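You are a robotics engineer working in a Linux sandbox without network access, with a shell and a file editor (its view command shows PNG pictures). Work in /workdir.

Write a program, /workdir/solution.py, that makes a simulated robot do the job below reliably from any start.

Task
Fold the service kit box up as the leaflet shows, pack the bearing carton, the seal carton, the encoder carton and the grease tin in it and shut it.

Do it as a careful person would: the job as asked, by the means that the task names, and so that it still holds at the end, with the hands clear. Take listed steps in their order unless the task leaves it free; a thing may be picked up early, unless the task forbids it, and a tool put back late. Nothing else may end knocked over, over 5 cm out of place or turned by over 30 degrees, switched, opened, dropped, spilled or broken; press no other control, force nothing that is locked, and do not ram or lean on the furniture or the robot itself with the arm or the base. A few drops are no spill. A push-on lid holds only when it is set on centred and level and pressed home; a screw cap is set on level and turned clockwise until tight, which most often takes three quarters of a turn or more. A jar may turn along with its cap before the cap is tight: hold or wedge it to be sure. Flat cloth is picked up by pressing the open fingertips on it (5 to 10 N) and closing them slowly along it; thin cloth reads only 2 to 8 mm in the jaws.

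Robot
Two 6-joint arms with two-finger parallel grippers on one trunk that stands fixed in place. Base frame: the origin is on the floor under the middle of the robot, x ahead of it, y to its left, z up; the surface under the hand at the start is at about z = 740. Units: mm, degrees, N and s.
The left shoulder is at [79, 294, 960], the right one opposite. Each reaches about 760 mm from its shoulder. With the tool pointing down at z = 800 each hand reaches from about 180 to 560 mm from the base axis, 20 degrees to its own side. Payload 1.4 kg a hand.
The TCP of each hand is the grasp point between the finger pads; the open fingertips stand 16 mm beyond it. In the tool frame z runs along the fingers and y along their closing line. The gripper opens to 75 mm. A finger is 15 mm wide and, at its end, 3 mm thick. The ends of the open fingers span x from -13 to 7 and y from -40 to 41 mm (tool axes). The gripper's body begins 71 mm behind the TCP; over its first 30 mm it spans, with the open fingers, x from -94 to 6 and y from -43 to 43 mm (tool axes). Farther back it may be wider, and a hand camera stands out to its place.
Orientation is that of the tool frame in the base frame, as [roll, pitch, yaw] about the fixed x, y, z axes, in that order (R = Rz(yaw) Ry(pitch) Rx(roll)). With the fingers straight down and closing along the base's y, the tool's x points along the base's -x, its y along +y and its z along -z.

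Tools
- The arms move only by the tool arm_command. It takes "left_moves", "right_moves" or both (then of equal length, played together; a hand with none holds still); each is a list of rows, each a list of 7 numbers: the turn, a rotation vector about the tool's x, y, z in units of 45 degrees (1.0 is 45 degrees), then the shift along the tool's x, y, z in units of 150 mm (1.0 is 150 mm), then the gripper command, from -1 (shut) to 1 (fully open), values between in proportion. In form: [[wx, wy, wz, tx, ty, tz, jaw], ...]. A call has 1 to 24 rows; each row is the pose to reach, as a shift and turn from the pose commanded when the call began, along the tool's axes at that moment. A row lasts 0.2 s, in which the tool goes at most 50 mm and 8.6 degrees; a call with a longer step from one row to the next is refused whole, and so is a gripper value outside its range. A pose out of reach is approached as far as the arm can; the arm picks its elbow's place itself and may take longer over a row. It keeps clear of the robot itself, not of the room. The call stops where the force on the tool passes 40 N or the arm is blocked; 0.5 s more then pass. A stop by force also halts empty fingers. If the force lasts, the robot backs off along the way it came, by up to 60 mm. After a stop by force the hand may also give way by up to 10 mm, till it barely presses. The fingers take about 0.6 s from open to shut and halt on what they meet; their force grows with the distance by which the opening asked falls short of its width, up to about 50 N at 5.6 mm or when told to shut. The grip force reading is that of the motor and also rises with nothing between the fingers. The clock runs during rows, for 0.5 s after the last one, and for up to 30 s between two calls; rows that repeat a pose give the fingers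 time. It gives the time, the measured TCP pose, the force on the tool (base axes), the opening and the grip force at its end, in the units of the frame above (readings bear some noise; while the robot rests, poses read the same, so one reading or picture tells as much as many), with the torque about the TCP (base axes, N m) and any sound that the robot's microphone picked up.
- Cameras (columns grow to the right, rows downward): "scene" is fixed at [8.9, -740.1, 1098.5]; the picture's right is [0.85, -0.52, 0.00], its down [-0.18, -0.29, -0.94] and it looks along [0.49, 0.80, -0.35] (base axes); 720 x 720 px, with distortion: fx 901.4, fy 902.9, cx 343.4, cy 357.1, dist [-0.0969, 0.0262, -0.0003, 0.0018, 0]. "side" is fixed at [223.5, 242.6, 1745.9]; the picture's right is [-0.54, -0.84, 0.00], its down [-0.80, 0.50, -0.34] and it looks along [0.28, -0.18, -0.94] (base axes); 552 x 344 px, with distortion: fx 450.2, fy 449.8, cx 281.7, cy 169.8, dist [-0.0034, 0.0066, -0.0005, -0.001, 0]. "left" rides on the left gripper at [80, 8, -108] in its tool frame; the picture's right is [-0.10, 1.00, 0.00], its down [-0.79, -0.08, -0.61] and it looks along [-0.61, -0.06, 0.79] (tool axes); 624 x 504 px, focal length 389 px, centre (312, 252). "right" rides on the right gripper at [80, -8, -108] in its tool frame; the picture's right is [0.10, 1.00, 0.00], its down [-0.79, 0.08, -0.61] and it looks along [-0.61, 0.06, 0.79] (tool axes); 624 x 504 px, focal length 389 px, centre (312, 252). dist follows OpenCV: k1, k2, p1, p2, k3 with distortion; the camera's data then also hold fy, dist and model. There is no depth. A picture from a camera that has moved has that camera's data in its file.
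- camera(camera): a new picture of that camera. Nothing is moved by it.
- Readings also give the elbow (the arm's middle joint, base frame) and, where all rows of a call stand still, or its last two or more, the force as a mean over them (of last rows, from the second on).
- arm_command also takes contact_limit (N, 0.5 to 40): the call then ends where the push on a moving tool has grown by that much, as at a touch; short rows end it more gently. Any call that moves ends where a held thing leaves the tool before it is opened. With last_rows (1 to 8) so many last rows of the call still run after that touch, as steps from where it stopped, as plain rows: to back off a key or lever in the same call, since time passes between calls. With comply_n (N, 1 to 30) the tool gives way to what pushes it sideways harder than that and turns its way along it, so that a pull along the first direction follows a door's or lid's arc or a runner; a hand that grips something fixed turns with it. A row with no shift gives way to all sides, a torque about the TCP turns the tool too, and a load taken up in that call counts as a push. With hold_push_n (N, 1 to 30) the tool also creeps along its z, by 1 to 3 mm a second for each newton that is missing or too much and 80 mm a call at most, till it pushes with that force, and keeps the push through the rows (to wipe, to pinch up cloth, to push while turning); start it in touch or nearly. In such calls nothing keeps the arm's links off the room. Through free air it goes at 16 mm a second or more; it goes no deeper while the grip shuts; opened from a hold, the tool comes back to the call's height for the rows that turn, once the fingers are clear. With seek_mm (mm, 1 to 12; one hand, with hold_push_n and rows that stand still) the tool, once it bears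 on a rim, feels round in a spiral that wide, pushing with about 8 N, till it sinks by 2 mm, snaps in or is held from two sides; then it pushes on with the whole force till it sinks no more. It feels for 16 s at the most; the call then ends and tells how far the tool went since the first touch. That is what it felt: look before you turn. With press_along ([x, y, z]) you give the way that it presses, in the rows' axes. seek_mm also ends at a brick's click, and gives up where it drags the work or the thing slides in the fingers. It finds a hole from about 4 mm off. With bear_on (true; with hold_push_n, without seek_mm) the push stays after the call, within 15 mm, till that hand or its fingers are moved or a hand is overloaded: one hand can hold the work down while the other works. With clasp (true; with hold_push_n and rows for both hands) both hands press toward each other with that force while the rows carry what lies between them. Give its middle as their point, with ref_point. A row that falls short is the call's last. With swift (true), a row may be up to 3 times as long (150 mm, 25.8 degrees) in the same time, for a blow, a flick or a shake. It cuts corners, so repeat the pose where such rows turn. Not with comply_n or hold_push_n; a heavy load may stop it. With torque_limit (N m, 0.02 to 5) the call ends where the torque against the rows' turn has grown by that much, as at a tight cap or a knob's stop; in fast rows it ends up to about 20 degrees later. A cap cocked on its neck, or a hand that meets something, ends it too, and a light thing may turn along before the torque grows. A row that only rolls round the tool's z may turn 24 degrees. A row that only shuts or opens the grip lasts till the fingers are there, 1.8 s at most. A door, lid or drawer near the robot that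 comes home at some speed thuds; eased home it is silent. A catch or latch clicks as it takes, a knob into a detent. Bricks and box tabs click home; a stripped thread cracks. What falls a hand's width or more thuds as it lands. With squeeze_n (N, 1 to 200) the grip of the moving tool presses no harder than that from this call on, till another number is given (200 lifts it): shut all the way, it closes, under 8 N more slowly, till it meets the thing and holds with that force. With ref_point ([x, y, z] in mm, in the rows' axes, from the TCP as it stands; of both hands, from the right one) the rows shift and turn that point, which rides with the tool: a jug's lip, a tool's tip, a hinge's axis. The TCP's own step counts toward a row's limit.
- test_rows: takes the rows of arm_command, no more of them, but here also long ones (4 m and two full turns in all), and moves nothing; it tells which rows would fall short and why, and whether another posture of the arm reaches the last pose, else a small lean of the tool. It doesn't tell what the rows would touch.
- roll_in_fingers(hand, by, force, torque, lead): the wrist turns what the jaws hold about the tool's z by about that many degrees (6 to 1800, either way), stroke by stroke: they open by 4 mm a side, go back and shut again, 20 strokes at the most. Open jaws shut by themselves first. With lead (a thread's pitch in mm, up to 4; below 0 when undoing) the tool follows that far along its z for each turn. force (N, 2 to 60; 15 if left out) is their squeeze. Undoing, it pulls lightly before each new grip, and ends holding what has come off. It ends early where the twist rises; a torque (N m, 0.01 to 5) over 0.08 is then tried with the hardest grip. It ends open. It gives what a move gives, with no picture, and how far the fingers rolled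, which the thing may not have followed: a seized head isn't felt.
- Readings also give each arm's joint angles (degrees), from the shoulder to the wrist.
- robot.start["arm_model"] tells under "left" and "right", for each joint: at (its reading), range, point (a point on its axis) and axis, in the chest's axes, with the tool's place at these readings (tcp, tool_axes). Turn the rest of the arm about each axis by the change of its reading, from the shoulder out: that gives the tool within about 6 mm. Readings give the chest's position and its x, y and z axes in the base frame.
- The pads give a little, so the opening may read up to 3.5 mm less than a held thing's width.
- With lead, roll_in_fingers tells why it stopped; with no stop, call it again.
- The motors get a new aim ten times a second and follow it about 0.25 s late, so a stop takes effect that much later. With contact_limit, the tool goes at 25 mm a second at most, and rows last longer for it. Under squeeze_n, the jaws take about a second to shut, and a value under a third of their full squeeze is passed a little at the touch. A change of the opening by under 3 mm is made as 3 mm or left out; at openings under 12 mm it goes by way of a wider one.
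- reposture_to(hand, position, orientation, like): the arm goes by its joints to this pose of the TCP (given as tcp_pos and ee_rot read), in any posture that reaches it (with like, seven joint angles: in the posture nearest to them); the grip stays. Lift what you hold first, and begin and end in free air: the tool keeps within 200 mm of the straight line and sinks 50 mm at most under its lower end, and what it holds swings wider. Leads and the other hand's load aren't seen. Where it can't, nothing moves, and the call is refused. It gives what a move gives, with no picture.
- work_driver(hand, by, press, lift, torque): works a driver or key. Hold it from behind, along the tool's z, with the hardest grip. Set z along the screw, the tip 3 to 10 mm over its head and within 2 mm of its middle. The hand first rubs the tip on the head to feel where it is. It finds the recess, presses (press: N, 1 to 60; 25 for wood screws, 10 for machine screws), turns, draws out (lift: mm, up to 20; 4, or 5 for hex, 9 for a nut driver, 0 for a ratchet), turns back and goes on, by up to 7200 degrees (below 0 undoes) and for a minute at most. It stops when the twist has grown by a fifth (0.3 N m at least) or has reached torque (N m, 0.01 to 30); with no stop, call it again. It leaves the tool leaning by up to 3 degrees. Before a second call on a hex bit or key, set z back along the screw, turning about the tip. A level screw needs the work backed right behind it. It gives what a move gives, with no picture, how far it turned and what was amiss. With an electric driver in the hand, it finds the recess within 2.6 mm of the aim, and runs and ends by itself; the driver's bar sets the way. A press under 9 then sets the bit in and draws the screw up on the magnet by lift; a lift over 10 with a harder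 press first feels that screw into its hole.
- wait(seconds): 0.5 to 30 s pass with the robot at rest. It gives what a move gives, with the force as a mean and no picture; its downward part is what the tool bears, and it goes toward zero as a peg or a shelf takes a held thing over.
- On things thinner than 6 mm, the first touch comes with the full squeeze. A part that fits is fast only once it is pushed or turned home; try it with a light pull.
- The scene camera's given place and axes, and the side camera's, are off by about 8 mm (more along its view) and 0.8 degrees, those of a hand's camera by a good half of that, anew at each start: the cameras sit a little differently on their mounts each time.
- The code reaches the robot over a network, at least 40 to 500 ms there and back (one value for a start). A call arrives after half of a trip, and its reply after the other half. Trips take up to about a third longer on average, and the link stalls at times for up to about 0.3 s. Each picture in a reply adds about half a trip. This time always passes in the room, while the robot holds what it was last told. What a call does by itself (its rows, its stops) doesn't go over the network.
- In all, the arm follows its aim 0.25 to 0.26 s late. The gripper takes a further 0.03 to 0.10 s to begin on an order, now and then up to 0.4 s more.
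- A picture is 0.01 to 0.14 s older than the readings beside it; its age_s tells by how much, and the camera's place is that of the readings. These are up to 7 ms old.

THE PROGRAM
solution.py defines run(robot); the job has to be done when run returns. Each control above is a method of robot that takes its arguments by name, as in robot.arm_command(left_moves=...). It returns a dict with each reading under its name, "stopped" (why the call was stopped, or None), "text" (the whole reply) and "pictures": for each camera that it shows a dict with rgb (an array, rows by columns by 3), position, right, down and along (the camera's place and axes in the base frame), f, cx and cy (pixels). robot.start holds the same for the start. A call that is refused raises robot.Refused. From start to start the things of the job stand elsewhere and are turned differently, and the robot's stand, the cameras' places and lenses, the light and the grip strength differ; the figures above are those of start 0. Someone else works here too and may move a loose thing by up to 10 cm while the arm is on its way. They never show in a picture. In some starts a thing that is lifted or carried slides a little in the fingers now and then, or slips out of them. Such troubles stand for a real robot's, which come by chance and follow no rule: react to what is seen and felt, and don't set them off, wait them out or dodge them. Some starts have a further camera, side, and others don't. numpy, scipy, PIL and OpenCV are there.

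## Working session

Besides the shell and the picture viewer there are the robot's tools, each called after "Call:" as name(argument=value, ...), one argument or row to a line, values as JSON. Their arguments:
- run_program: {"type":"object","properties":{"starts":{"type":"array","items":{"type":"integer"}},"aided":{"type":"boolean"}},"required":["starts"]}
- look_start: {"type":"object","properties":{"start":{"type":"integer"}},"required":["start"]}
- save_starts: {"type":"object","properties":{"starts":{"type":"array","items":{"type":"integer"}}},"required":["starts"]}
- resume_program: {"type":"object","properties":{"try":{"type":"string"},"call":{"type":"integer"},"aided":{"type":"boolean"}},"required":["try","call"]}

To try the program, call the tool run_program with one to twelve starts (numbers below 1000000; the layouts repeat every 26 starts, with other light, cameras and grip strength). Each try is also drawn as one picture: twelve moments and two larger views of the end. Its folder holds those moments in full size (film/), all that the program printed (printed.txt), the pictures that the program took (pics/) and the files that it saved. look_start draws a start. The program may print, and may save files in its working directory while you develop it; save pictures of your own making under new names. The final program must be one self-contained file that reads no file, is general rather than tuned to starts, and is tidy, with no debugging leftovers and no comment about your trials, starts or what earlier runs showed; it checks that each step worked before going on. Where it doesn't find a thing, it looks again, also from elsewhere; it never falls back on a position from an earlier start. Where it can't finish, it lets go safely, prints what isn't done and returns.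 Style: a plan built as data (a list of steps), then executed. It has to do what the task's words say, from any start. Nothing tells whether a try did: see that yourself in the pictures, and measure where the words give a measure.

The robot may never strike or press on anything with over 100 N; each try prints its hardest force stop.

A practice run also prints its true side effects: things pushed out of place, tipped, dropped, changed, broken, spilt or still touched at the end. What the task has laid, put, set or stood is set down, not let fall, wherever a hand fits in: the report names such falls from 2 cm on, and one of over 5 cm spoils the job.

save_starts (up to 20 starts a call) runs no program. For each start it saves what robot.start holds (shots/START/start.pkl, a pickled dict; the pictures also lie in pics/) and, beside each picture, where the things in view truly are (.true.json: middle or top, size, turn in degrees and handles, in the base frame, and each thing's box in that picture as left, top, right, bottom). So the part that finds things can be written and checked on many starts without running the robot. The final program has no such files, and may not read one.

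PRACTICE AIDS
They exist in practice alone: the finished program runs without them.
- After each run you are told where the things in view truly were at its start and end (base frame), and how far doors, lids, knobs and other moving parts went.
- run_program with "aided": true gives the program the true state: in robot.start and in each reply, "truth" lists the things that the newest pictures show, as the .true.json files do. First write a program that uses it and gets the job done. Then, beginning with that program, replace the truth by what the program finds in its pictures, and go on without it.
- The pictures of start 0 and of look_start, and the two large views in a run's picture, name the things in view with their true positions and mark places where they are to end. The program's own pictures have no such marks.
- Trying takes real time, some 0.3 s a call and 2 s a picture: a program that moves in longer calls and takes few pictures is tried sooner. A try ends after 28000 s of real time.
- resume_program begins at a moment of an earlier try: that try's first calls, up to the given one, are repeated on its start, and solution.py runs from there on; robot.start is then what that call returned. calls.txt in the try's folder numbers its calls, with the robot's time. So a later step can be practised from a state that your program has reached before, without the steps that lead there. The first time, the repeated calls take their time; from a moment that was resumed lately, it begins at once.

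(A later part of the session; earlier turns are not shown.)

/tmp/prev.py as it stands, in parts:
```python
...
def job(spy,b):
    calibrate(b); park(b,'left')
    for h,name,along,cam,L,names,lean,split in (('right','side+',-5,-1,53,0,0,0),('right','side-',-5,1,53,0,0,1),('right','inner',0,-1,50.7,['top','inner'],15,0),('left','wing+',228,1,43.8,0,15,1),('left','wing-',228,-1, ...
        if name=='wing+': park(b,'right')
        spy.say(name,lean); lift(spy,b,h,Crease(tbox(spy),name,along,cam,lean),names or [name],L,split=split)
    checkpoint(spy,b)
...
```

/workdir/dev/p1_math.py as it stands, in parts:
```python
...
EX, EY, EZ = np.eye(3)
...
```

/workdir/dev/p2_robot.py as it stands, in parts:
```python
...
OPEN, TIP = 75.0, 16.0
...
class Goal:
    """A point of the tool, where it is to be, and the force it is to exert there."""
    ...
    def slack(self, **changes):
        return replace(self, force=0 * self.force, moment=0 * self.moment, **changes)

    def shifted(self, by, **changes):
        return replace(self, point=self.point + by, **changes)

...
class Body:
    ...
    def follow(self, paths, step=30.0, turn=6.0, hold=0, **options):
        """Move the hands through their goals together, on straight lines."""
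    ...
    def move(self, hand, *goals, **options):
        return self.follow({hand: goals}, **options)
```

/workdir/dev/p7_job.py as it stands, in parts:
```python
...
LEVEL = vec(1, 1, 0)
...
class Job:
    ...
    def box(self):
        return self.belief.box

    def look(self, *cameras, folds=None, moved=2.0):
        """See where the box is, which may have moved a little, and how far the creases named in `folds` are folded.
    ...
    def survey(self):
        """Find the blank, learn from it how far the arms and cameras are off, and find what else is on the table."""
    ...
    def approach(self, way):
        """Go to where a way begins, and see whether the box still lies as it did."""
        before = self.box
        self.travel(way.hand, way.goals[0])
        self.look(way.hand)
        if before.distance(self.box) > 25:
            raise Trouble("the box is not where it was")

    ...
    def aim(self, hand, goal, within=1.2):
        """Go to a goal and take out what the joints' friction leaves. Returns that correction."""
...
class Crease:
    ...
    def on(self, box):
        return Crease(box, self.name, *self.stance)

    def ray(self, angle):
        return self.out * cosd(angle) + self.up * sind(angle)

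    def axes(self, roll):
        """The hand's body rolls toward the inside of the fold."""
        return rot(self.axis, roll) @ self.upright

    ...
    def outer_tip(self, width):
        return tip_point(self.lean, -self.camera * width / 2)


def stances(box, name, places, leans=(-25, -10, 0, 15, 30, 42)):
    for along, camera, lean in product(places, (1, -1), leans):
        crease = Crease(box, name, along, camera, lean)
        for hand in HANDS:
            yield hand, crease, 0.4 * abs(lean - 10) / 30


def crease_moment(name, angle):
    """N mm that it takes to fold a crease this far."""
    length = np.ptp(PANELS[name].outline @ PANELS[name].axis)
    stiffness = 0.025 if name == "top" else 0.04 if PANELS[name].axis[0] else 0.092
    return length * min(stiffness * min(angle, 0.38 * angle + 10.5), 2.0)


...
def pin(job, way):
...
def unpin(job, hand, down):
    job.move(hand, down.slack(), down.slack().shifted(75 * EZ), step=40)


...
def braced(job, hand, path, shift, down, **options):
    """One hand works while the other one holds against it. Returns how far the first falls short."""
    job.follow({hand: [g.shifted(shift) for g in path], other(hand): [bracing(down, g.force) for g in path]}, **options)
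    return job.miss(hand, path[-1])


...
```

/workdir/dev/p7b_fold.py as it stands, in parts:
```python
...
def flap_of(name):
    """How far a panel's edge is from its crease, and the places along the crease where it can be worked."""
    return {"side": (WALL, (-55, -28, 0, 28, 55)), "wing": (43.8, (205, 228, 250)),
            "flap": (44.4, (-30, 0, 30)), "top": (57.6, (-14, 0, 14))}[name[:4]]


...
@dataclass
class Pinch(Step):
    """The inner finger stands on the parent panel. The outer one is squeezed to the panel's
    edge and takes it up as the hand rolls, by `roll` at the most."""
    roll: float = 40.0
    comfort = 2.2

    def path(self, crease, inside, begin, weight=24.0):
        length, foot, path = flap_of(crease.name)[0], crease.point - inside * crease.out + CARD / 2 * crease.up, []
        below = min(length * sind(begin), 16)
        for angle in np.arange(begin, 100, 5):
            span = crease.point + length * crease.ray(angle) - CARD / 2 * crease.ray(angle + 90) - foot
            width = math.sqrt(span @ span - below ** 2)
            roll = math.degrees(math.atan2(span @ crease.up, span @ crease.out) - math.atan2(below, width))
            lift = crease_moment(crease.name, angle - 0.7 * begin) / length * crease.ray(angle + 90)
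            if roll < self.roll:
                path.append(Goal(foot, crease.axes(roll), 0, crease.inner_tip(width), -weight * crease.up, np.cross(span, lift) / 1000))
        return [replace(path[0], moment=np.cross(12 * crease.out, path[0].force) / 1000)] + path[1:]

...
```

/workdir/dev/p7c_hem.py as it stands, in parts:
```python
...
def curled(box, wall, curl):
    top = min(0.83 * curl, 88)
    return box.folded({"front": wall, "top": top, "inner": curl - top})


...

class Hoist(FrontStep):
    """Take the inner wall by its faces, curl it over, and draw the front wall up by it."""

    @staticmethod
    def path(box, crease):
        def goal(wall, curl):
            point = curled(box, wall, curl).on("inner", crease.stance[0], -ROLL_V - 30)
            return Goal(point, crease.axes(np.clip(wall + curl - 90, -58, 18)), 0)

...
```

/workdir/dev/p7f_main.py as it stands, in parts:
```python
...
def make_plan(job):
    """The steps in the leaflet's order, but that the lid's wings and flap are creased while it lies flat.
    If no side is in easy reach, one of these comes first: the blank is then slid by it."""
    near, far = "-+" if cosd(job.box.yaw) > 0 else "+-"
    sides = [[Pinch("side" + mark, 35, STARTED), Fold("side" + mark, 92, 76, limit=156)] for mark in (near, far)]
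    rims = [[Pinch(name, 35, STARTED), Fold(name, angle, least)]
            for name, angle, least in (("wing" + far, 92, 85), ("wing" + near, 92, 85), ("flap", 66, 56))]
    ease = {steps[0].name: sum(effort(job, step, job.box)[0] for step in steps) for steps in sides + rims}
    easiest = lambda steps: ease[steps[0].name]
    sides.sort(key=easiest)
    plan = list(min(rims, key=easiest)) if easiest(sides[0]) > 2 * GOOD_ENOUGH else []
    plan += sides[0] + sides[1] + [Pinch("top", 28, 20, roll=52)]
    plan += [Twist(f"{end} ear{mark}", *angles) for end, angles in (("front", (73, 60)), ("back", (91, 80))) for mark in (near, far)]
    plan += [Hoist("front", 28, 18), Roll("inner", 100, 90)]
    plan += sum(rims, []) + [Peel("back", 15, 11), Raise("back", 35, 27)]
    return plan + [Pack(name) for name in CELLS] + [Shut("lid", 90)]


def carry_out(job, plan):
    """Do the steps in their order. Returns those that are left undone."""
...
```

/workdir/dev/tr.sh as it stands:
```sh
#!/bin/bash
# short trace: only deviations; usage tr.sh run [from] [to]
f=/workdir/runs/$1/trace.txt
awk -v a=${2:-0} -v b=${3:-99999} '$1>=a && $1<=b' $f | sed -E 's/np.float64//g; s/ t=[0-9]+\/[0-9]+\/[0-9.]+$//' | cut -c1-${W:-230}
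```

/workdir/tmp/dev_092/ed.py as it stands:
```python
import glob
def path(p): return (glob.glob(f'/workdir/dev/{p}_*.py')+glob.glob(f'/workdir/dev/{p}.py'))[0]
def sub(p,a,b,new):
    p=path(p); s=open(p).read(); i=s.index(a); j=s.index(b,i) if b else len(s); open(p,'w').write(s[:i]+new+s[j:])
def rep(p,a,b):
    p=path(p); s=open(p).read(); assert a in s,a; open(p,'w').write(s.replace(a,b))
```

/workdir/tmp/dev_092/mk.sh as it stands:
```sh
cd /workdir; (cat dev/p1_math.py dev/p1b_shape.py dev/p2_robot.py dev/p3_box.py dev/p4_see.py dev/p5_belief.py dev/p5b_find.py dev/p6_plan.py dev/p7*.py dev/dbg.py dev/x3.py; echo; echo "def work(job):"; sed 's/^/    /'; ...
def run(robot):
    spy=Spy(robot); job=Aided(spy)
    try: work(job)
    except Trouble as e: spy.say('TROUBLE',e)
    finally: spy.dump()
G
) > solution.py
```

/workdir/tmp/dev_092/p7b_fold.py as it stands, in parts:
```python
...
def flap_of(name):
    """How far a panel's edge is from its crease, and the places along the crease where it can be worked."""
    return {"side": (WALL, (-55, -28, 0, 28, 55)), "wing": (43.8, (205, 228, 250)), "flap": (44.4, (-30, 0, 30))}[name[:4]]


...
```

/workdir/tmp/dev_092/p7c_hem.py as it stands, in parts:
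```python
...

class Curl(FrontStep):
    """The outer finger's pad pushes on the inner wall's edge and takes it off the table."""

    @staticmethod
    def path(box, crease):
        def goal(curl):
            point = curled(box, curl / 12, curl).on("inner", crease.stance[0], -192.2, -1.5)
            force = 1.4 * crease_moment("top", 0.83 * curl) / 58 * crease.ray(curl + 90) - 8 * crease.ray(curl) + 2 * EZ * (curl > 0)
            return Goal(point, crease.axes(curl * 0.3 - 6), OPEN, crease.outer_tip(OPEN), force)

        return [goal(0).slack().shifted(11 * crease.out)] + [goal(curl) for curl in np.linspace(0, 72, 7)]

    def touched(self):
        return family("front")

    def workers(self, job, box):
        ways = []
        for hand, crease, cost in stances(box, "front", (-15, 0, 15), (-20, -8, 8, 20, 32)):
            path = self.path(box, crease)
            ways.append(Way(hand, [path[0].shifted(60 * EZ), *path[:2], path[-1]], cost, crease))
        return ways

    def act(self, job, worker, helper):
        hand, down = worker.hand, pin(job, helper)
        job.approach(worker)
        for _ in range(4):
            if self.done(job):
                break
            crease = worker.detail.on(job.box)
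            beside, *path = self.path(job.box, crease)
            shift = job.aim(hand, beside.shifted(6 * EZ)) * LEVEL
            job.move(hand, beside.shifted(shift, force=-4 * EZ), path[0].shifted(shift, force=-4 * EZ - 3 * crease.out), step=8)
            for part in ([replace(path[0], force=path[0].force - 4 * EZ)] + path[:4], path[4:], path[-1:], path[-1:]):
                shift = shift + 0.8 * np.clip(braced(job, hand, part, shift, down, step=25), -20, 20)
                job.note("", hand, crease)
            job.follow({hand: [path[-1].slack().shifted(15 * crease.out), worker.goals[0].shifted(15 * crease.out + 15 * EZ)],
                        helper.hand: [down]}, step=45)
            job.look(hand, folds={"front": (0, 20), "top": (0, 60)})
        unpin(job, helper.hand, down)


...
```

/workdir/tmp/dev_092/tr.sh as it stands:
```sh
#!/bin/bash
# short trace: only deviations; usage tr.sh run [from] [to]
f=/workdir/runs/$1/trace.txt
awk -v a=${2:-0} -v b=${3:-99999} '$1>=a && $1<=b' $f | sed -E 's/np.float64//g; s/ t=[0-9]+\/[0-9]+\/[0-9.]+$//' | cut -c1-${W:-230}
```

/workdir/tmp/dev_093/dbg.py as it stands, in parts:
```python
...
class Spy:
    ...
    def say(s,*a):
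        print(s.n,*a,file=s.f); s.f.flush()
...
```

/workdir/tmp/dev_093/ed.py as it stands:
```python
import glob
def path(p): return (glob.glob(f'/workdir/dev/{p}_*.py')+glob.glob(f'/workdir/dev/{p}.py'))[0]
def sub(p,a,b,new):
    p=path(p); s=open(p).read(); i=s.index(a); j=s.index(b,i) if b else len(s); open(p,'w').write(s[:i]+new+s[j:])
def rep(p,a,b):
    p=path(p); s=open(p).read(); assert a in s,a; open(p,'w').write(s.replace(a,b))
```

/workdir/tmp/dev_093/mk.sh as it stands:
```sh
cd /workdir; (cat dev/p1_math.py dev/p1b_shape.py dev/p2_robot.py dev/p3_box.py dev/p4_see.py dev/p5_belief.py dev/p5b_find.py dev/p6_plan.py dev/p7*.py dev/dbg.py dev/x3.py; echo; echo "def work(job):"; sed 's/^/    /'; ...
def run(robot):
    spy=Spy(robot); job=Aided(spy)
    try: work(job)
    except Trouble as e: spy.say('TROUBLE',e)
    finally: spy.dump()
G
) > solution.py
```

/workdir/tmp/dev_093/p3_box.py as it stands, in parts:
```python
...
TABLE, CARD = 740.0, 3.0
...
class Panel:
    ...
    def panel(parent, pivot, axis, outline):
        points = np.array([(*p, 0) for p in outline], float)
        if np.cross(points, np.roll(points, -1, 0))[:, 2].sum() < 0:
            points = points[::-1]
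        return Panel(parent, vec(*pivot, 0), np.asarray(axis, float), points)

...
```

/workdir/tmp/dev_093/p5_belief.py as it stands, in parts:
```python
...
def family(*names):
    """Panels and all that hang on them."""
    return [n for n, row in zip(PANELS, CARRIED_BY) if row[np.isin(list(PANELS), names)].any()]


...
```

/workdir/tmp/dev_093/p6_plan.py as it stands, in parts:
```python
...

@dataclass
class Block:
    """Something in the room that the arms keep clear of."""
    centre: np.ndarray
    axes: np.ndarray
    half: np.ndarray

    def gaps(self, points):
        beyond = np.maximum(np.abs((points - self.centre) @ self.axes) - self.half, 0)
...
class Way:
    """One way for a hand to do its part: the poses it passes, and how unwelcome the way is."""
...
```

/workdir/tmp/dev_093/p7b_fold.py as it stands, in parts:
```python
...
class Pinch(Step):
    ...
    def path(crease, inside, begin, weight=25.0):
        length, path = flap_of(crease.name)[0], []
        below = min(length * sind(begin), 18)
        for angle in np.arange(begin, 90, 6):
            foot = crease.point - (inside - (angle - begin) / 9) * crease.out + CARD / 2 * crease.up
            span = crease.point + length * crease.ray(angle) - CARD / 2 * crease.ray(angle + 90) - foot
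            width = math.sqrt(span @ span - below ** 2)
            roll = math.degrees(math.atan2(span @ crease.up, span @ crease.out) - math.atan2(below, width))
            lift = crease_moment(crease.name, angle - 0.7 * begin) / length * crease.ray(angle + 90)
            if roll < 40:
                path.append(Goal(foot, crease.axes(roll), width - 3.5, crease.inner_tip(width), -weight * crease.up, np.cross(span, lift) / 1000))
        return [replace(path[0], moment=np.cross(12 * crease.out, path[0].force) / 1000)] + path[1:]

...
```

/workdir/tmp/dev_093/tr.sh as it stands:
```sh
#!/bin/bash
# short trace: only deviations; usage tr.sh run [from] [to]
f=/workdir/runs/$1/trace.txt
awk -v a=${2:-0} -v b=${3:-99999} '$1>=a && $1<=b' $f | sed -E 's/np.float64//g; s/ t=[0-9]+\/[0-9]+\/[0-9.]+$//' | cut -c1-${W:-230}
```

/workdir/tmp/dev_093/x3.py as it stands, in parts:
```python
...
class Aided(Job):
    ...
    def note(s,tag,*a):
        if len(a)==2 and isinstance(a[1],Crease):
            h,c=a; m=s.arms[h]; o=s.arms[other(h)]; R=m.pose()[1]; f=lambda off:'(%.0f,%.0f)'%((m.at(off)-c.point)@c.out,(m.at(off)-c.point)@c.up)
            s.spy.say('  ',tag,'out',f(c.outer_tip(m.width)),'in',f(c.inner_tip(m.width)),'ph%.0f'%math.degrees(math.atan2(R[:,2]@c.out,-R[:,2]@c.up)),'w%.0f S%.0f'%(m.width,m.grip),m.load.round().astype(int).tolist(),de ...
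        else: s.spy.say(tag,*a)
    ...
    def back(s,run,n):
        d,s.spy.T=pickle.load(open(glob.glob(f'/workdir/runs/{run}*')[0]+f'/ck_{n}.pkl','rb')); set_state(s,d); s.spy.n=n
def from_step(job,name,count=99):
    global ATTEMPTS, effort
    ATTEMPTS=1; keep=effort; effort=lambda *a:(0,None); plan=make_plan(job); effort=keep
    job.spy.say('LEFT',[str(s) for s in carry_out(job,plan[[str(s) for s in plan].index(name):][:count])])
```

```bash
cd /workdir; W=200 bash dev/tr.sh 092_start1 220 250; echo; W=200 bash dev/tr.sh 092_start17 242 270; echo;  W=200 bash dev/tr.sh 092_start16 371 400
```

```text
220 CHECKPOINT 220
220 == curl top [('right', (15, 1, 8), 2.7), ('left', '(-15, 45)', 1.8)]
222 look l  [[1, 3, 0]] [(123, 0)] box 385,-2,-15 d(-3,-3,0.3) s-=72 s+=72 fe-=88(+3) fe+=89 be-=88 be+=89 
225 look r  [[1, -2, 0]] [(73, 0)] box 385,0,-15 d(-3,-1,0.3) s-=72 s+=72 fe-=88(+3) fe+=89 be-=88 be+=89 
229     out (96,41) in (21,36) ph4 w75 S0 [-7, -10, 1] 38mm 8° | [0, 4, 25] lfe=88 ls=72 fw=14 wt=12 iw=11 lbe=88 rfe=89 rs=72 rbe=89 @388,1,-15
230     out (81,61) in (9,38) ph18 w75 S0 [-6, -9, 2] 42mm 9° | [-2, 5, 24] lfe=88 ls=72 fw=20 wt=23 iw=14 lbe=88 rfe=89 rs=72 rbe=89 @388,1,-15
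231     out (43,54) in (-30,38) ph12 w75 S0 [-5, -3, 0] 16mm 3° | [0, 5, 24] lfe=88 ls=72 fw=3 wt=12 lbe=88 rfe=89 rs=72 rbe=89 @388,1,-15
232     out (48,52) in (-26,39) ph10 w75 S0 [2, 2, -2] 4mm 1° | [0, 4, 23] lfe=88 ls=72 fw=3 wt=12 lbe=88 rfe=89 rs=72 rbe=89 @388,1,-15
235 look r fr,to [[-1, 0, 0]] [(53, 0), (312, 7)] box 386,0,-15 d(-2,-1,0.5) s-=72 s+=72 fe-=88(+3) fe+=89 be-=88(+3) be+=89 fr=3 to=12(-6) 
235 HELPED top
239     out (81,42) in (6,41) ph1 w75 S0 [-7, -9, 2] 23mm 5° | [0, 4, 24] lfe=88 ls=72 fw=15 wt=34 iw=10 lbe=88 rfe=89 rs=72 rbe=89 @388,1,-15
240     out (74,53) in (1,36) ph13 w75 S0 [-2, -5, 1] 24mm 5° | [-1, 4, 23] lfe=88 ls=72 fw=21 wt=38 iw=12 lbe=88 rfe=89 rs=72 rbe=89 @388,1,-15
241     out (70,57) in (-3,40) ph13 w75 S0 [-5, -5, 2] 26mm 5° | [0, 4, 24] lfe=88 ls=72 fw=24 wt=38 iw=12 lbe=88 rfe=89 rs=72 rbe=89 @388,1,-15
242     out (67,61) in (-6,43) ph13 w75 S0 [-9, -7, 2] 26mm 6° | [-1, 4, 23] lfe=88 ls=72 fw=27 wt=38 iw=12 lbe=88 rfe=89 rs=72 rbe=89 @388,1,-15
245 look r fr,to [[0, 0, 0]] [(54, 0), (304, 4)] box 386,1,-15 d(-2,-0,0.5) s-=72 s+=72 fe-=88(+3) fe+=89 be-=88(+3) be+=89 fr=7 to=17(-5) 
249     out (75,42) in (0,42) ph-0 w75 S0 [-5, -5, 1] 18mm 4° | [0, 5, 23] lfe=88 ls=72 fw=21 wt=34 iw=9 lbe=88 rfe=89 rs=72 rbe=89 @388,1,-15
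250     out (69,52) in (-4,36) ph12 w75 S0 [-6, -6, 1] 18mm 3° | [0, 4, 23] lfe=88 ls=72 fw=27 wt=38 iw=11 lbe=88 rfe=89 rs=72 rbe=89 @388,1,-15

242 CHECKPOINT 242
242 == curl top [('right', (0, 1, 8), 2.4), ('left', '(-15, 45)', 1.6)]
245 look l  [[2, 2, 0]] [(111, 0)] box 353,6,1 d(-5,3,0.4) s-=73 s+=74 fe-=88(+3) fe+=89 be-=96 be+=88 
248 look r  [[0, -2, 0]] [(74, 0)] box 353,8,2 d(-5,5,0.5) s-=73 s+=74 fe-=88(+3) fe+=89 be-=95 be+=88 
253     out (97,40) in (22,35) ph4 w75 S0 [4, -6, 0] 38mm 8° | [1, 4, 19] lbe=95 ls=73 lfe=88 fw=12 wt=12 iw=11 rfe=89 rs=74 rbe=88 @358,3,1
254     out (40,51) in (-33,38) ph10 w75 S0 [1, -1, -1] 6mm 1° | [-1, 5, 20] lbe=95 ls=73 lfe=88 wt=8 iw=-2 rfe=89 rs=74 rbe=88 @358,3,1
255     out (52,53) in (-22,41) ph9 w75 S0 [5, 4, -1] 2mm 1° | [0, 4, 18] lbe=95 ls=73 lfe=88 wt=8 iw=-2 rfe=89 rs=74 rbe=88 @358,3,1
256     out (63,61) in (-11,50) ph9 w75 S0 [2, 2, 0] 2mm 1° | [0, 4, 19] lbe=95 ls=73 lfe=88 wt=8 iw=-2 rfe=89 rs=74 rbe=88 @358,3,1
259 look r fr,to [[-1, 2, 0]] [(76, 0), (275, 0)] box 354,6,2 d(-4,3,0.6) s-=73 s+=74 fe-=88 fe+=89 be-=95 be+=88 to=8(-5) 
264     out (89,41) in (14,38) ph3 w75 S0 [5, -5, 0] 32mm 7° | [-1, 4, 20] lbe=95 ls=73 lfe=88 fw=8 wt=28 iw=12 rfe=89 rs=74 rbe=88 @358,3,1
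265     out (65,56) in (-8,38) ph14 w75 S0 [-4, -6, 2] 25mm 5° | [1, 4, 20] lbe=95 ls=73 lfe=88 fw=8 wt=56 iw=14 rfe=89 rs=74 rbe=88 @358,3,1
266     out (64,57) in (-9,39) ph13 w75 S0 [-5, -7, 1] 23mm 5° | [-1, 3, 20] lbe=95 ls=73 lfe=88 fw=8 wt=57 iw=14 rfe=89 rs=74 rbe=88 @358,3,1
267     out (65,58) in (-8,41) ph13 w75 S0 [-4, -4, 0] 23mm 5° | [-1, 3, 21] lbe=95 ls=73 lfe=88 fw=9 wt=58 iw=12 rfe=89 rs=74 rbe=88 @358,3,1
270 look r fr,to [[-1, 0, 0]] [(50, 0), (381, 6)] box 354,5,2 d(-4,2,0.8) s-=73 s+=74 fe-=88 fe+=89 be-=95 be+=88 to=28(+4) 

371 look rs  [[2, 3, 0]] [(48, 0), (266, 0)] box 353,-82,14 d(-10,2,-0.0) s-=75 s+=76 fe-=89(+3) fe+=89(+3) be-=96 be+=89 w-=85 
371 == curl top [('right', (0, 1, 32), 2.6), ('left', '(15, 20)', 1.7)]
374 look l  [[1, 1, 0]] [(65, 0)] box 353,-83,14 d(-10,1,-0.0) s-=75 s+=76 fe-=89(+3) fe+=89(+3) be-=96 be+=89 w-=85 
377 look r  [[0, -1, 1]] [(106, 0)] box 353,-82,14 d(-10,2,0.3) s-=75 s+=76 fe-=89(+3) fe+=89(+3) be-=96 be+=89 w-=85 
382     out (99,35) in (24,26) ph6 w75 S0 [1, -10, -3] 42mm 11° | [-1, 5, 17] ls=75 lfe=89 fw=10 wt=11 lbe=96 iw=10 llw=85 rs=76 rbe=89 rfe=89 @363,-84,14
383     out (41,49) in (-33,33) ph10 w75 S0 [4, 1, -1] 11mm 4° | [-4, 5, 17] ls=75 lfe=89 wt=11 lbe=96 llw=85 rs=76 rbe=89 rfe=89 @363,-84,14
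384     out (53,51) in (-21,38) ph8 w75 S0 [2, 2, -3] 8mm 2° | [-3, 5, 16] ls=75 lfe=89 wt=11 lbe=96 llw=85 rs=76 rbe=89 rfe=89 @363,-84,14
385     out (64,60) in (-10,46) ph8 w75 S0 [0, 0, -2] 7mm 3° | [-3, 5, 17] ls=75 lfe=89 wt=11 lbe=96 llw=85 rs=76 rbe=89 rfe=89 @363,-84,14
388 look r fr,to [[-1, 1, 0]] [(107, 0), (148, 0)] box 354,-83,14 d(-9,1,0.1) s-=75 s+=76 fe-=89 fe+=89(+3) be-=96 be+=89 to=11 w-=85 
393     out (88,33) in (13,27) ph3 w75 S0 [3, -6, 0] 32mm 8° | [-2, 5, 16] ls=75 lfe=89 fw=3 wt=35 lbe=96 iw=14 llw=85 rs=76 rbe=89 rfe=89 @363,-84,14
394     out (61,52) in (-12,35) ph12 w75 S0 [-2, -4, 1] 22mm 6° | [0, 4, 15] ls=75 lfe=89 fw=10 wt=59 lbe=96 iw=16 llw=85 rs=76 rbe=89 rfe=89 @363,-84,14
395     out (61,53) in (-12,37) ph11 w75 S0 [1, 0, -1] 18mm 5° | [-1, 5, 16] ls=75 lfe=89 fw=10 wt=60 lbe=96 iw=15 llw=85 rs=76 rbe=89 rfe=89 @363,-84,14
396     out (63,55) in (-10,39) ph10 w75 S0 [-2, -1, -1] 18mm 4° | [-1, 5, 15] ls=75 lfe=89 fw=11 wt=59 lbe=96 iw=13 llw=85 rs=76 rbe=89 rfe=89 @363,-84,14
399 look r fr,to [[0, 0, 0]] [(108, 0), (151, 4)] box 354,-82,14 d(-9,2,0.1) s-=75 s+=76 fe-=89 fe+=89(+3) be-=96 be+=89 to=29 in=3(-3) w-=85 
400 CHECKPOINT 400
400 == hoist front [('right', (-15, 1, 32), 2.1), ('left', '(15, 20)', 1.7)]
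```

```bash
cd /workdir; for s in 6 22 17 16 3; do echo "--- $s"; n=$(grep -n "== pinch top" runs/094_start$s/trace.txt | head -1 | cut -d: -f1); sed -n "$n,$((n+16))p" runs/094_start$s/trace.txt | sed -E 's/np.float64//g; s/ t=[0-9]+\/[0-9]+\/[0-9.]+$//; s/\| \[[^]]*\]//; s/ls=[0-9]+//; s/rs=[0-9]+//' | cut -c1-130; done
```

```text
--- 6
210 == pinch top [('left', (0, -1, 15), 0.9)]
213 look l  [[-3, 2, 0]] [(79, 0)] box 354,1,179 d(-15,-1,-0.7) s-=77 s+=76 
219    touch out (57,-5) in (-7,-2) ph-2 w64 S7 [1, 2, 8] 24mm 4°    @369,3,180
221    roll out (60,-6) in (4,-5) ph-2 w56 S14 [1, -1, 18] 59mm 11°    @369,3,180
222    roll out (56,7) in (4,-4) ph12 w53 S15 [0, 1, 19] 51mm 8°  iw=9 wt=6   @369,3,180
223    roll out (51,19) in (6,-2) ph26 w49 S8 [3, 0, 18] 45mm 7°  iw=20 wt=9   @369,3,180
224    roll out (37,35) in (8,0) ph49 w45 S14 [7, -3, 15] 62mm 11°  iw=47 wt=6   @369,3,180
227 look l to [[-2, 2, -1]] [(72, 1), (406, 14)] box 355,3,180 d(-14,-0,0.1) s-=77 s+=76 to=-1(+15) in=18(-18) 
227 HELPED top
227 HELPED inner
233    touch out (54,-6) in (-8,-3) ph-2 w62 S6 [1, 3, 10] 23mm 4°  iw=18   @369,4,180
235    roll out (55,-7) in (0,-5) ph-2 w55 S11 [-2, 3, 21] 59mm 10°  iw=18   @369,4,180
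236    roll out (52,6) in (5,-4) ph12 w48 S7 [3, 0, 18] 49mm 8°  iw=33   @369,4,180
237    roll out (46,17) in (6,-3) ph27 w46 S14 [4, -2, 17] 44mm 7°  iw=47 wt=2   @369,4,180
238    roll out (31,33) in (6,4) ph51 w38 S10 [5, -2, 15] 64mm 11°  iw=74 wt=3   @369,4,180
241 look l to [[-3, -2, 0]] [(70, 1), (509, 12)] box 353,1,181 d(-15,-1,0.6) s-=76 s+=76 to=0(+15) in=35(-17) 
241 HELPED top
--- 22
224 == pinch top [('right', (0, 1, 15), 1.9)]
226 look r  [[1, -1, 0]] [(89, 1)] box 370,-83,-15 d(-5,-3,-0.5) s-=75 s+=75 
232    touch out (57,-5) in (-6,-2) ph-3 w64 S4 [0, 0, 8] 17mm 3°    @375,-81,-14
234    roll out (60,-6) in (-2,-4) ph-2 w62 S12 [2, 1, 19] 52mm 10°    @375,-81,-14
235    roll out (57,9) in (2,-3) ph12 w56 S10 [2, 0, 17] 43mm 8°  wt=8 iw=8   @375,-81,-14
236    roll out (51,21) in (3,-2) ph25 w53 S15 [3, -2, 17] 36mm 6°  wt=10 iw=20   @375,-81,-14
237    roll out (36,36) in (6,1) ph49 w46 S15 [0, -4, 15] 56mm 11°  wt=5 iw=47   @375,-79,-15
240 look r to [[0, -1, 1]] [(64, 0), (329, 1)] box 370,-82,-14 d(-5,-3,0.6) s-=75 s+=75 to=-1(+15) in=18(-18) 
240 HELPED top
240 HELPED inner
247    touch out (54,-5) in (-7,-2) ph-2 w61 S9 [-4, -4, 12] 17mm 3°  iw=18   @375,-80,-15
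250 look r to [[0, 1, 0]] [(68, 0), (314, 2)] box 370,-82,-14 d(-5,-2,0.6) s-=75 s+=75 to=1 in=20 
256    touch out (54,-5) in (-6,-3) ph-2 w60 S4 [-2, -3, 12] 17mm 3°  iw=21   @375,-81,-15
259 look r to [[0, 1, 0]] [(67, 0), (322, 3)] box 370,-83,-14 d(-5,-2,0.6) s-=75 s+=75 to=1 in=20 
265    touch out (54,-5) in (-6,-2) ph-3 w60 S5 [-3, -3, 8] 18mm 3°  iw=21   @374,-82,-15
268 look r to [[0, 2, 0]] [(67, 0), (311, 3)] box 370,-85,-14 d(-4,-3,0.6) s-=75 s+=75 to=1 in=20 
275    touch out (54,-5) in (-6,-3) ph-2 w60 S8 [-2, -4, 11] 18mm 3°  iw=21   @374,-84,-15
--- 17
240 == pinch top [('right', (0, 1, 15), 0.8)]
242 look r  [[3, 0, 0]] [(72, 0)] box 352,-75,-0 d(-8,3,-0.0) s-=76 s+=72 
249    touch out (60,-5) in (-9,-2) ph-3 w69 S4 [-1, -2, 13] 26mm 5°    @360,-80,0
251    roll out (59,-5) in (-5,-3) ph-2 w64 S16 [-1, -2, 25] 56mm 10°    @360,-81,0
252    roll out (57,8) in (1,-3) ph11 w57 S13 [2, 0, 23] 50mm 9°   wt=8 iw=8  @360,-81,0
253    roll out (52,18) in (3,-3) ph23 w53 S15 [0, -3, 22] 45mm 8°   wt=12 iw=16  @360,-81,0
254    roll out (36,35) in (6,-1) ph50 w47 S11 [3, -8, 17] 61mm 13°   wt=6 iw=48  @360,-80,0
257 look r to [[0, 1, 0]] [(63, 1), (260, 1)] box 352,-77,-0 d(-8,3,-0.0) s-=76 s+=72 to=-1(+15) in=19(-19) 
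257 HELPED top
257 HELPED inner
264    touch out (57,-5) in (-12,-2) ph-3 w70 S4 [-1, -3, 16] 25mm 4°   iw=19  @360,-82,0
266    roll out (58,-6) in (-6,-4) ph-2 w65 S15 [-1, -1, 27] 53mm 10°   iw=19  @360,-84,0
267    roll out (54,8) in (-4,-3) ph11 w59 S11 [-1, -2, 24] 51mm 9°   wt=3 iw=33  @360,-84,0
268    roll out (48,18) in (3,-2) ph24 w49 S13 [3, -2, 20] 45mm 8°   wt=5 iw=44  @360,-83,0
269    roll out (25,34) in (6,12) ph50 w29 S10 [3, -4, 17] 64mm 13°   iw=83  @360,-82,0
272 look r to [[1, 2, 0]] [(61, 0), (250, 0)] box 352,-80,-0 d(-7,2,-0.1) s-=76 s+=72 to=-0(+21) in=41(-22) 
272 HELPED top
--- 16
269 == pinch top [('right', (-14, 1, 0), 2.1)]
271 look r  [[3, -2, 0]] [(84, 0)] box 344,-66,-16 d(-12,-0,0.6) s-=76 s+=77 
277    touch out (56,-3) in (-7,-1) ph-2 w64 S8 [-1, -3, 9] 9mm 1°    @356,-67,-17
279    roll out (59,-4) in (-4,-2) ph-2 w63 S15 [1, -1, 18] 34mm 7°    @356,-67,-17
280    roll out (56,10) in (1,-2) ph12 w56 S12 [3, 0, 22] 24mm 4°   wt=8 iw=8  @356,-67,-17
281    roll out (41,15) in (9,-1) ph26 w36 S0 [4, 1, 12] 21mm 3°   iw=3  @356,-67,-17
282    roll out (11,0) in (11,0) ph47 w0 S1 [-1, -3, 8] 36mm 7°   iw=3  @355,-69,-17
285 look r to [[0, 4, 0]] [(76, 0), (210, 0)] box 344,-71,-16 d(-11,-2,0.6) s-=76 s+=77 in=3(-3) 
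292    touch out (56,-3) in (-8,-1) ph-2 w64 S5 [-1, -3, 8] 8mm 1°   iw=3  @355,-70,-17
294    roll out (57,-4) in (-6,-2) ph-2 w63 S16 [4, 1, 19] 34mm 7°   iw=3  @355,-70,-17
295    roll out (55,10) in (3,-2) ph13 w53 S14 [-2, 1, 18] 23mm 3°   wt=4 iw=12  @355,-69,-17
296    roll out (49,21) in (6,-1) ph26 w48 S17 [0, -2, 16] 24mm 3°   wt=6 iw=24  @355,-69,-17
297    roll out (35,37) in (5,0) ph50 w47 S15 [-1, -4, 15] 55mm 11°   wt=7 iw=47  @355,-69,-17
300 look r to [[0, 0, 0]] [(56, 0), (211, 0)] box 344,-71,-16 d(-11,-2,0.6) s-=76 s+=77 to=-0(+16) in=19(-19) 
300 HELPED top
300 HELPED inner
307    touch out (53,-3) in (-9,-1) ph-2 w62 S6 [0, -3, 8] 9mm 1°   iw=19  @355,-70,-17
--- 3
266 == pinch top [('right', (0, 1, 15), 0.9)]
268 look r  [[3, -1, 1]] [(84, 1)] box 400,-112,-16 d(-0,-2,0.2) s-=74 s+=78 
275    touch out (62,-6) in (-10,-3) ph-2 w72 S4 [-2, -2, 21] 14mm 1°    @400,-111,-16
277    roll out (63,-8) in (-1,-7) ph-2 w64 S10 [2, -1, 28] 52mm 9°    @399,-114,-16
278    roll out (60,5) in (3,-5) ph10 w58 S13 [0, -3, 30] 45mm 7°  wt=7 iw=8   @399,-114,-16
279    roll out (54,17) in (5,-4) ph23 w53 S14 [0, -5, 23] 38mm 6°  wt=11 iw=17   @399,-114,-16
280    roll out (35,37) in (8,-0) ph53 w46 S13 [2, -8, 18] 57mm 14°  wt=6 iw=51   @397,-112,-16
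283 look r to [[3, 2, 1]] [(48, 0), (298, 1)] box 399,-114,-16 d(2,-2,-0.2) s-=74 s+=78 to=-0(+16) in=20(-19) 
283 HELPED top
283 HELPED inner
290    touch out (60,-6) in (-9,-3) ph-3 w70 S4 [-3, 0, 22] 13mm 1°  iw=20   @397,-113,-16
292    roll out (61,-8) in (2,-7) ph-2 w58 S14 [-2, -1, 26] 51mm 9°  iw=20   @396,-116,-16
293    roll out (57,5) in (4,-5) ph11 w53 S9 [3, -1, 24] 44mm 7°  wt=2 iw=34   @396,-116,-16
294    roll out (52,15) in (11,-4) ph24 w45 S14 [5, -2, 21] 36mm 6°  wt=2 iw=48   @396,-116,-16
295    roll out (33,33) in (8,2) ph50 w40 S10 [8, -3, 15] 54mm 13°  wt=2 iw=77   @394,-115,-16
298 look r to [[5, 2, 0]] [(49, 0), (285, 5)] box 396,-115,-17 d(3,-2,0.1) s-=74 s+=78 to=-0(+13) in=35(-15) 
298 HELPED top
```

```bash
cd /workdir/dev; python3 - <<'EOF'
from ed import *
rep('p7b','''            "flap": (44.4, (-30, 0, 30)), "top": (57.6, (-14, 0, 14))}[name[:4]]''','''            "flap": (44.4, (-30, 0, 30))}[name[:4]]''')
rep('p7b','''@dataclass
class Pinch(Step):
    """The inner finger stands on the parent panel. The outer one is squeezed to the panel's
    edge and takes it up as the hand rolls, by `roll` at the most."""
    roll: float = 40.0
    comfort = 2.2

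    def path(self, crease, inside, begin, weight=24.0):''','''class Pinch(Step):
    """The inner finger stands on the parent panel. The outer one is squeezed to the panel's
    edge and takes it up as the hand rolls."""
    comfort = 2.2

    @staticmethod
    def path(crease, inside, begin, weight=24.0):''')
rep('p7b','if roll < self.roll:','if roll < 40:')
rep('p7c','''class Hoist(FrontStep):''','''class Curl(FrontStep):
    """The outer finger's pad pushes on the inner wall's edge and takes it off the table, by `least` millimetres."""
    EDGE_V = -192.2

    @classmethod
    def path(cls, box, crease):
        def goal(curl):
            point = curled(box, 0, curl).on("inner", crease.stance[0], cls.EDGE_V, -1.5) - max(curl - 30, 0) / 8 * EZ
            force = 1.4 * crease_moment("top", 0.83 * curl) / 58 * crease.ray(curl + 90) - 8 * crease.ray(curl) + 2 * EZ * (0 < curl < 40)
            return Goal(point, crease.axes(curl * 0.3 - 6), OPEN, crease.outer_tip(OPEN), force)

        return [goal(0).slack().shifted(11 * crease.out)] + [goal(curl) for curl in np.linspace(0, 72, 7)]

    def done(self, job):
        return job.box.on("inner", 0, self.EDGE_V)[2] > TABLE + self.least

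    def touched(self):
        return family("front")

    def creases(self):
        return {"front": (0, 25), "top": (0, 50)}

    def workers(self, job, box):
        ways = []
        for hand, crease, cost in stances(box, "front", (-15, 0, 15), (-20, -8, 8, 20, 32)):
            path = self.path(box, crease)
            ways.append(Way(hand, [path[0].shifted(60 * EZ), *path[:2], path[-1]], cost, crease))
        return ways

    def act(self, job, worker, helper):
        hand, down = worker.hand, pin(job, helper)
        job.approach(worker)
        for _ in range(4):
            if self.done(job):
                break
            crease = worker.detail.on(job.box)
            beside, *path = self.path(job.box, crease)
            shift = job.aim(hand, beside.shifted(6 * EZ)) * LEVEL
            job.move(hand, beside.shifted(shift, force=-4 * EZ), path[0].shifted(shift, force=-4 * EZ - 3 * crease.out), step=8)
            job.note("touch", hand, crease)
            for part in ([replace(path[0], force=path[0].force - 4 * EZ)] + path[:4], path[4:6], path[-1:], path[-1:]):
                shift = shift + 0.8 * np.clip(braced(job, hand, part, shift, down, step=25) * LEVEL, -15, 15)
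                job.note("", hand, crease)
            away = replace(worker.goals[0], point=beside.point + 75 * EZ + 15 * crease.out)
            job.follow({hand: [path[-1].slack().shifted(15 * crease.out), away], helper.hand: [down]}, step=45)
            job.look(hand, folds=self.creases())
        unpin(job, helper.hand, down)


class Hoist(FrontStep):''')
rep('p7f','''sides[0] + sides[1] + [Pinch("top", 28, 20, roll=52)]''','''sides[0] + sides[1]''')
rep('p7f','''plan += [Hoist("front", 28, 18)''','''plan += [Curl("top", 25, 21), Hoist("front", 28, 18)''')
rep('x3','''def from_step(job,name,count=99):
    global ATTEMPTS, effort
    ATTEMPTS=1;''','''def from_step(job,name,count=99,attempts=1):
    global ATTEMPTS, effort
    ATTEMPTS=attempts;''')
EOF
cd ..; cat > tmp/full.txt <<'EOF'
job.survey()
job.spy.say('LEFT',[str(s) for s in carry_out(job,make_plan(job))])
EOF
cat > tmp/body.txt <<'EOF'
job.back('094_start17',226)
from_step(job,'twist front ear-',7,3)
EOF
bash dev/mk.sh < tmp/body.txt; python3 -c "import solution"; cat dev/p6_plan.py
```

```text
# ---------------------------------------------------------------- planning

@dataclass
class Block:
    """Something in the room that the arms keep clear of."""
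    centre: np.ndarray
    axes: np.ndarray
    half: np.ndarray

    def gaps(self, points):
        beyond = np.maximum(np.abs((points - self.centre) @ self.axes) - self.half, 0)
        return np.sqrt((beyond * beyond).sum(-1))


def panel_blocks(box, without=()):
    blocks = []
    for name, (r, t) in list(box.frames().items())[1:]:
        low, high = PANELS[name].outline.min(0), PANELS[name].outline.max(0)
        if name not in without:
            blocks.append(Block(r @ (low + high) / 2 + t, r, (high - low + CARD * EZ) / 2))
    return blocks


@dataclass
class Way:
    """One way for a hand to do its part: the poses it passes, and how unwelcome the way is."""
    hand: str
    goals: list
    cost: float = 0.0
    detail: object = None
    balls: np.ndarray = None


def unease(gap, scale=8.0):
    """Small where there is room to spare, and prohibitive where there is none."""
    return np.exp(-np.maximum(gap, 0) / scale) * 3 + (gap < 0) * (10 - gap)


PROHIBITIVE = 10.0
REST = {"left": vec(5, 8, 88, 80, 0, 0), "right": vec(-5, 8, 88, 80, 0, 0)}


def other(hand):
    return HANDS[1 - HANDS.index(hand)]


def self_unease(told):
    return unease(trunk_gap(told) - 6) + unease(ball_gaps(told, told, HAND, UPPER) - 10)


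def room_unease(points, blocks, part=BEYOND_TIPS):
    points, radii = points[..., part, :], RADII[part]
    gaps = points[..., 2] - TABLE
    for block in blocks:
        gaps = np.minimum(gaps, block.gaps(points))
    return unease((gaps - radii).min(-1) - 2, 5.0)


def off_table(points, edge):
    """Whether a fingertip that is to bear on the table is beyond its edge."""
    return ((points[..., TIPS, 2] < TABLE + 8) & (points[..., TIPS, 0] < edge + 4)).any((-1, -2))


def strain(arm, goals):
    """How near the joints come to their ends, and the arm to being blocked, over a row of goals."""
    slack, turns, give = arm.demands(goals)
    room = np.minimum(joint_room(slack + turns), joint_room(slack)).min(-1)
    return unease(room - 3, 6.0) + unease(1.22 * MOST_GIVE - give.max(-1), 20.0), slack + turns


def stacked(ways):
    return Goal.stack([Goal.stack(w.goals) for w in ways])


def rank(body, ways, blocks, edge, most=300):
    """The ways that are in reach and clear of everything, the best first."""
    ranked = []
    for hand in HANDS:
        own = [w for w in ways if w.hand == hand]
        if not own:
            continue
        goals = stacked(own)
        cost, told = strain(body.arms[hand], goals)
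        cost += [w.cost for w in own]
        keep = np.array([k for k in np.argsort(cost)[:2 * most] if cost[k] < PROHIBITIVE], int)
        if len(keep):
            points = [balls(hand, q[keep], goals.jaw[keep]) for q in (told, inverse(hand, goals.tcp, goals.axes))]
            cost = cost[keep] + self_unease(points[0]).max(1) + room_unease(points[1], blocks).max(1)
            cost += PROHIBITIVE * off_table(points[1], edge)
            ranked += [replace(own[k], cost=c, balls=np.concatenate([p, q]))
                       for k, c, p, q in zip(keep, cost, *points) if c < PROHIBITIVE]
    return sorted(ranked, key=lambda w: w.cost)[:most]


def strain_elsewhere(arm, ways, box, places):
    """The least strain on an arm if the box, and its ways with it, lay at each of the places (x, y, yaw)."""
    own = [w for w in ways if w.hand == arm.name]
    own = own[::len(own) // 60 | 1]
    goals, costs = stacked(own), []
    for part in np.array_split(places, len(places) // 60 + 1):
        turn = rot(EZ, part[:, 2] - box.yaw)[:, None, None]
        point = apply(turn, goals.point - vec(*box.centre, 0)) + (part * (1, 1, 0))[:, None, None]
        moved = Goal(point, turn @ goals.axes, goals.jaw, goals.offset, apply(turn, goals.force), apply(turn, goals.moment))
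        costs.append((strain(arm, moved)[0] + [w.cost for w in own]).min(1))
    return np.concatenate(costs)


def best_pair(workers, helpers, extra):
    """The two ways, one for each hand, that go together best."""
    best, lowest = None, np.inf
    for worker in workers:
        costs = np.array([worker.cost + w.cost + extra(worker, w) if w.hand != worker.hand else np.inf for w in helpers])
        able = np.nonzero(costs < min(lowest, PROHIBITIVE))[0]
        if len(able):
            theirs = np.array([helpers[k].balls for k in able])
            gaps = np.min([ball_gaps(own, theirs, OUTERMOST, OUTERMOST) for own in worker.balls], (0, 2))
            costs = costs[able] + unease(gaps - 10, 12.0)
            if costs.min() < min(lowest, PROHIBITIVE):
                helper, lowest = helpers[able[costs.argmin()]], costs.min()
                best = replace(worker, cost=lowest - helper.cost), helper
    if best is None:
        raise Trouble("the two hands do not both get there")
    return best


def route(body, hand, end, jaw, blocks):
    """Joint angles to pass on a clear way to `end`, or None."""
    arm, idle = body.arms[hand], body.arms[other(hand)]
    start, chance = inverse(hand, *arm.commanded), np.random.default_rng(0)
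    still = balls(idle.name, np.array([idle.q, inverse(idle.name, *idle.commanded)]), vec(idle.jaw, idle.jaw))

    def trouble(q):
        told, true = balls(hand, q, jaw), balls(hand, q + arm.error[:6], jaw) + arm.error[6:9]
        crowding = unease(ball_gaps(told[..., None, :, :], still, OUTERMOST, OUTERMOST).min(-1) - 12)
        return self_unease(told) + crowding + room_unease(true, blocks, np.s_[:])

    def excess(q):
        """Only near its ends may the way be as tight as they are."""
        allowed = 1.5
        for tight, pose in zip(trouble(np.array([start, end])), (start, end)):
            near = np.linalg.norm(forward(hand, q)[0] - forward(hand, pose)[0], axis=-1) < 25
            allowed = np.maximum(allowed, (tight + 0.5) * near)
        return trouble(q) - allowed

    raised = lambda q, by: q + by * vec(0, -1, 0.1, 0.9, 0, 0)
    tries = [[(start, end)], [(raised(start, a), raised(end, b)) for a, b in product((6, 12, 20, 30), repeat=2)]]
    for spread in (8, 12, 25, 40):
        tries.append([tuple(raised(q, 14) + chance.normal(0, spread, 6) * (0.7, 0.5, 0.6, 0.8, 0.7, 1) for q in (start, end))
                      for _ in range(30)])
    for vias in tries:
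        corners = np.clip([(start, *via, end) for via in vias], JOINT_LOW + 1, JOINT_HIGH - 1)
        worst = excess(np.linspace(corners[:, :-1], corners[:, 1:], 12, axis=2)).max((1, 2))
        length = np.abs(np.diff(corners, axis=1)).max(2).sum(1)
        for k in np.argsort(worst + length / 60):
            if worst[k] <= 0 and excess(np.linspace(corners[k, :-1], corners[k, 1:], 60, axis=1)).max() <= 0.3:
                return [q for q, before in zip(corners[k, 1:], corners[k]) if np.abs(q - before).max() > 0.1] or [end]
    return None
```

Call:
resume_program(
  try="094_start17",
  call=226,
  aided=true,
)

```text
start 17: the program ran to its end; ended at 874 s after 251 calls; force stops 2, the hardest at 44 N; side effects: none; picture: runs/095_start17/film.png
truly, at the start (base frame, mm): service kit box middle [391.0, -77.0, 741.0], turned 0.0 degrees; bearing carton middle [302.0, -438.0, 748.0], turned 109.0 degrees; service kit box inside top [391.0, -75.0, 743.0], turned 0.0 degrees; seal carton middle [438.0, -441.0, 748.0], turned -105.0 degrees; encoder carton middle [551.0, 367.0, 749.0], turned 67.0 degrees; grease tin middle [265.0, 311.0, 749.0], turned 45.0 degrees; service kit box left back ear middle [273.0, 31.0, 741.0], turned to 0.0 degrees (shut 90.0, open 0.0); service kit box left lid wing middle [284.0, 138.0, 741.0], turned to 0.0 degrees (shut 90.0, open 0.0); service kit box back wall middle [391.0, 31.0, 741.0], turned to -0.0 degrees (shut 90.0, open 0.0); service kit box left side middle [272.0, -76.0, 741.0], turned to 0.0 degrees (shut 90.0, open 0.0); service kit box lid middle [391.0, 134.0, 741.0], turned to 0.0 degrees (shut 90.0, open 0.0); service kit box left front ear middle [272.0, -184.0, 741.0], turned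 to -0.0 degrees (shut 90.0, open 0.0); service kit box front wall middle [390.0, -185.0, 741.0], turned to -0.0 degrees (shut 90.0, open 0.0); service kit box wall top middle [390.0, -215.0, 741.0], turned to -0.0 degrees (shut 90.0, open 0.0); service kit box inner wall middle [390.0, -244.0, 741.0], turned to -0.0 degrees (shut 90.0, open 0.0); service kit box lid flap middle [391.0, 233.0, 741.0], turned to 0.0 degrees (shut 90.0, open 0.0)
truly, at the end (base frame, mm): service kit box middle [382.0, 14.0, 741.0], turned -8.0 degrees; bearing carton middle [302.0, -438.0, 748.0], turned 109.0 degrees; service kit box inside top [382.0, 16.0, 743.0], turned -8.0 degrees; seal carton middle [438.0, -441.0, 748.0], turned -105.0 degrees; encoder carton middle [551.0, 367.0, 749.0], turned 67.0 degrees; grease tin middle [265.0, 311.0, 749.0], turned 45.0 degrees; service kit box inner wall middle [366.0, -95.0, 818.0], turned to 5.9 degrees (shut 90.0, open 0.0); service kit box wall top middle [365.0, -97.0, 788.0], turned to 34.4 degrees (shut 90.0, open 0.0); service kit box right front ear middle [441.0, -80.0, 775.0], turned to 77.1 degrees (shut 90.0, open 0.0); service kit box front wall middle [368.0, -82.0, 763.0], turned to 54.6 degrees (shut 90.0, open 0.0); service kit box left back ear middle [325.0, 103.0, 774.0], turned to 87.4 degrees (shut 90.0, open 0.0); service kit box right back ear middle [464.0, 82.0, 776.0], turned to 88.3 degrees (shut 90.0, open 0.0); service kit box left front ear middle [300.0, -59.0, 774.0], turned to 78.2 degrees (shut 90.0, open 0.0); service kit box back wall middle [397.0, 121.0, 741.0], turned to 0.0 degrees (shut 90.0, open 0.0); service kit box lid middle [412.0, 223.0, 741.0], turned to 0.0 degrees (shut 90.0,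 open 0.0); service kit box left side middle [285.0, 28.0, 767.0], turned to 76.4 degrees (shut 90.0, open 0.0)
truly, parts that move: service kit box left back ear turns from 90 (shut) to 0 (open) degrees: 0 at the start, -5.3 to 154.6 on the way, 87.4 at the end; service kit box left lid wing turns from 90 (shut) to 0 (open) degrees: 0 at the start, 0 to 0.2 on the way, 0.2 at the end; service kit box back wall turns from 90 (shut) to 0 (open) degrees: -0 at the start, -1.3 to 0.8 on the way, 0 at the end; service kit box left side turns from 90 (shut) to 0 (open) degrees: 0 at the start, 0 to 139.1 on the way, 76.4 at the end; service kit box lid turns from 90 (shut) to 0 (open) degrees: 0 at the start, -0.4 to 1 on the way, 0 at the end; service kit box left front ear turns from 90 (shut) to 0 (open) degrees: -0 at the start, -5.3 to 129.5 on the way, 78.2 at the end; service kit box front wall turns from 90 (shut) to 0 (open) degrees: -0 at the start, -2.2 to 96.9 on the way, 54.6 at the end; service kit box wall top turns from 90 (shut) to 0 (open) degrees: -0 at the start, -0.4 to 85.7 on the way, 34.4 at the end
roll inner: the fingertip has slipped over the wall's top
roll inner: stopped in row 6 (left hand): the force on the tool passed its limit at 44 N (the readings are from after the stop); the commanded pose is now the measured one
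roll inner: the fingertip has slipped over the wall's top
```

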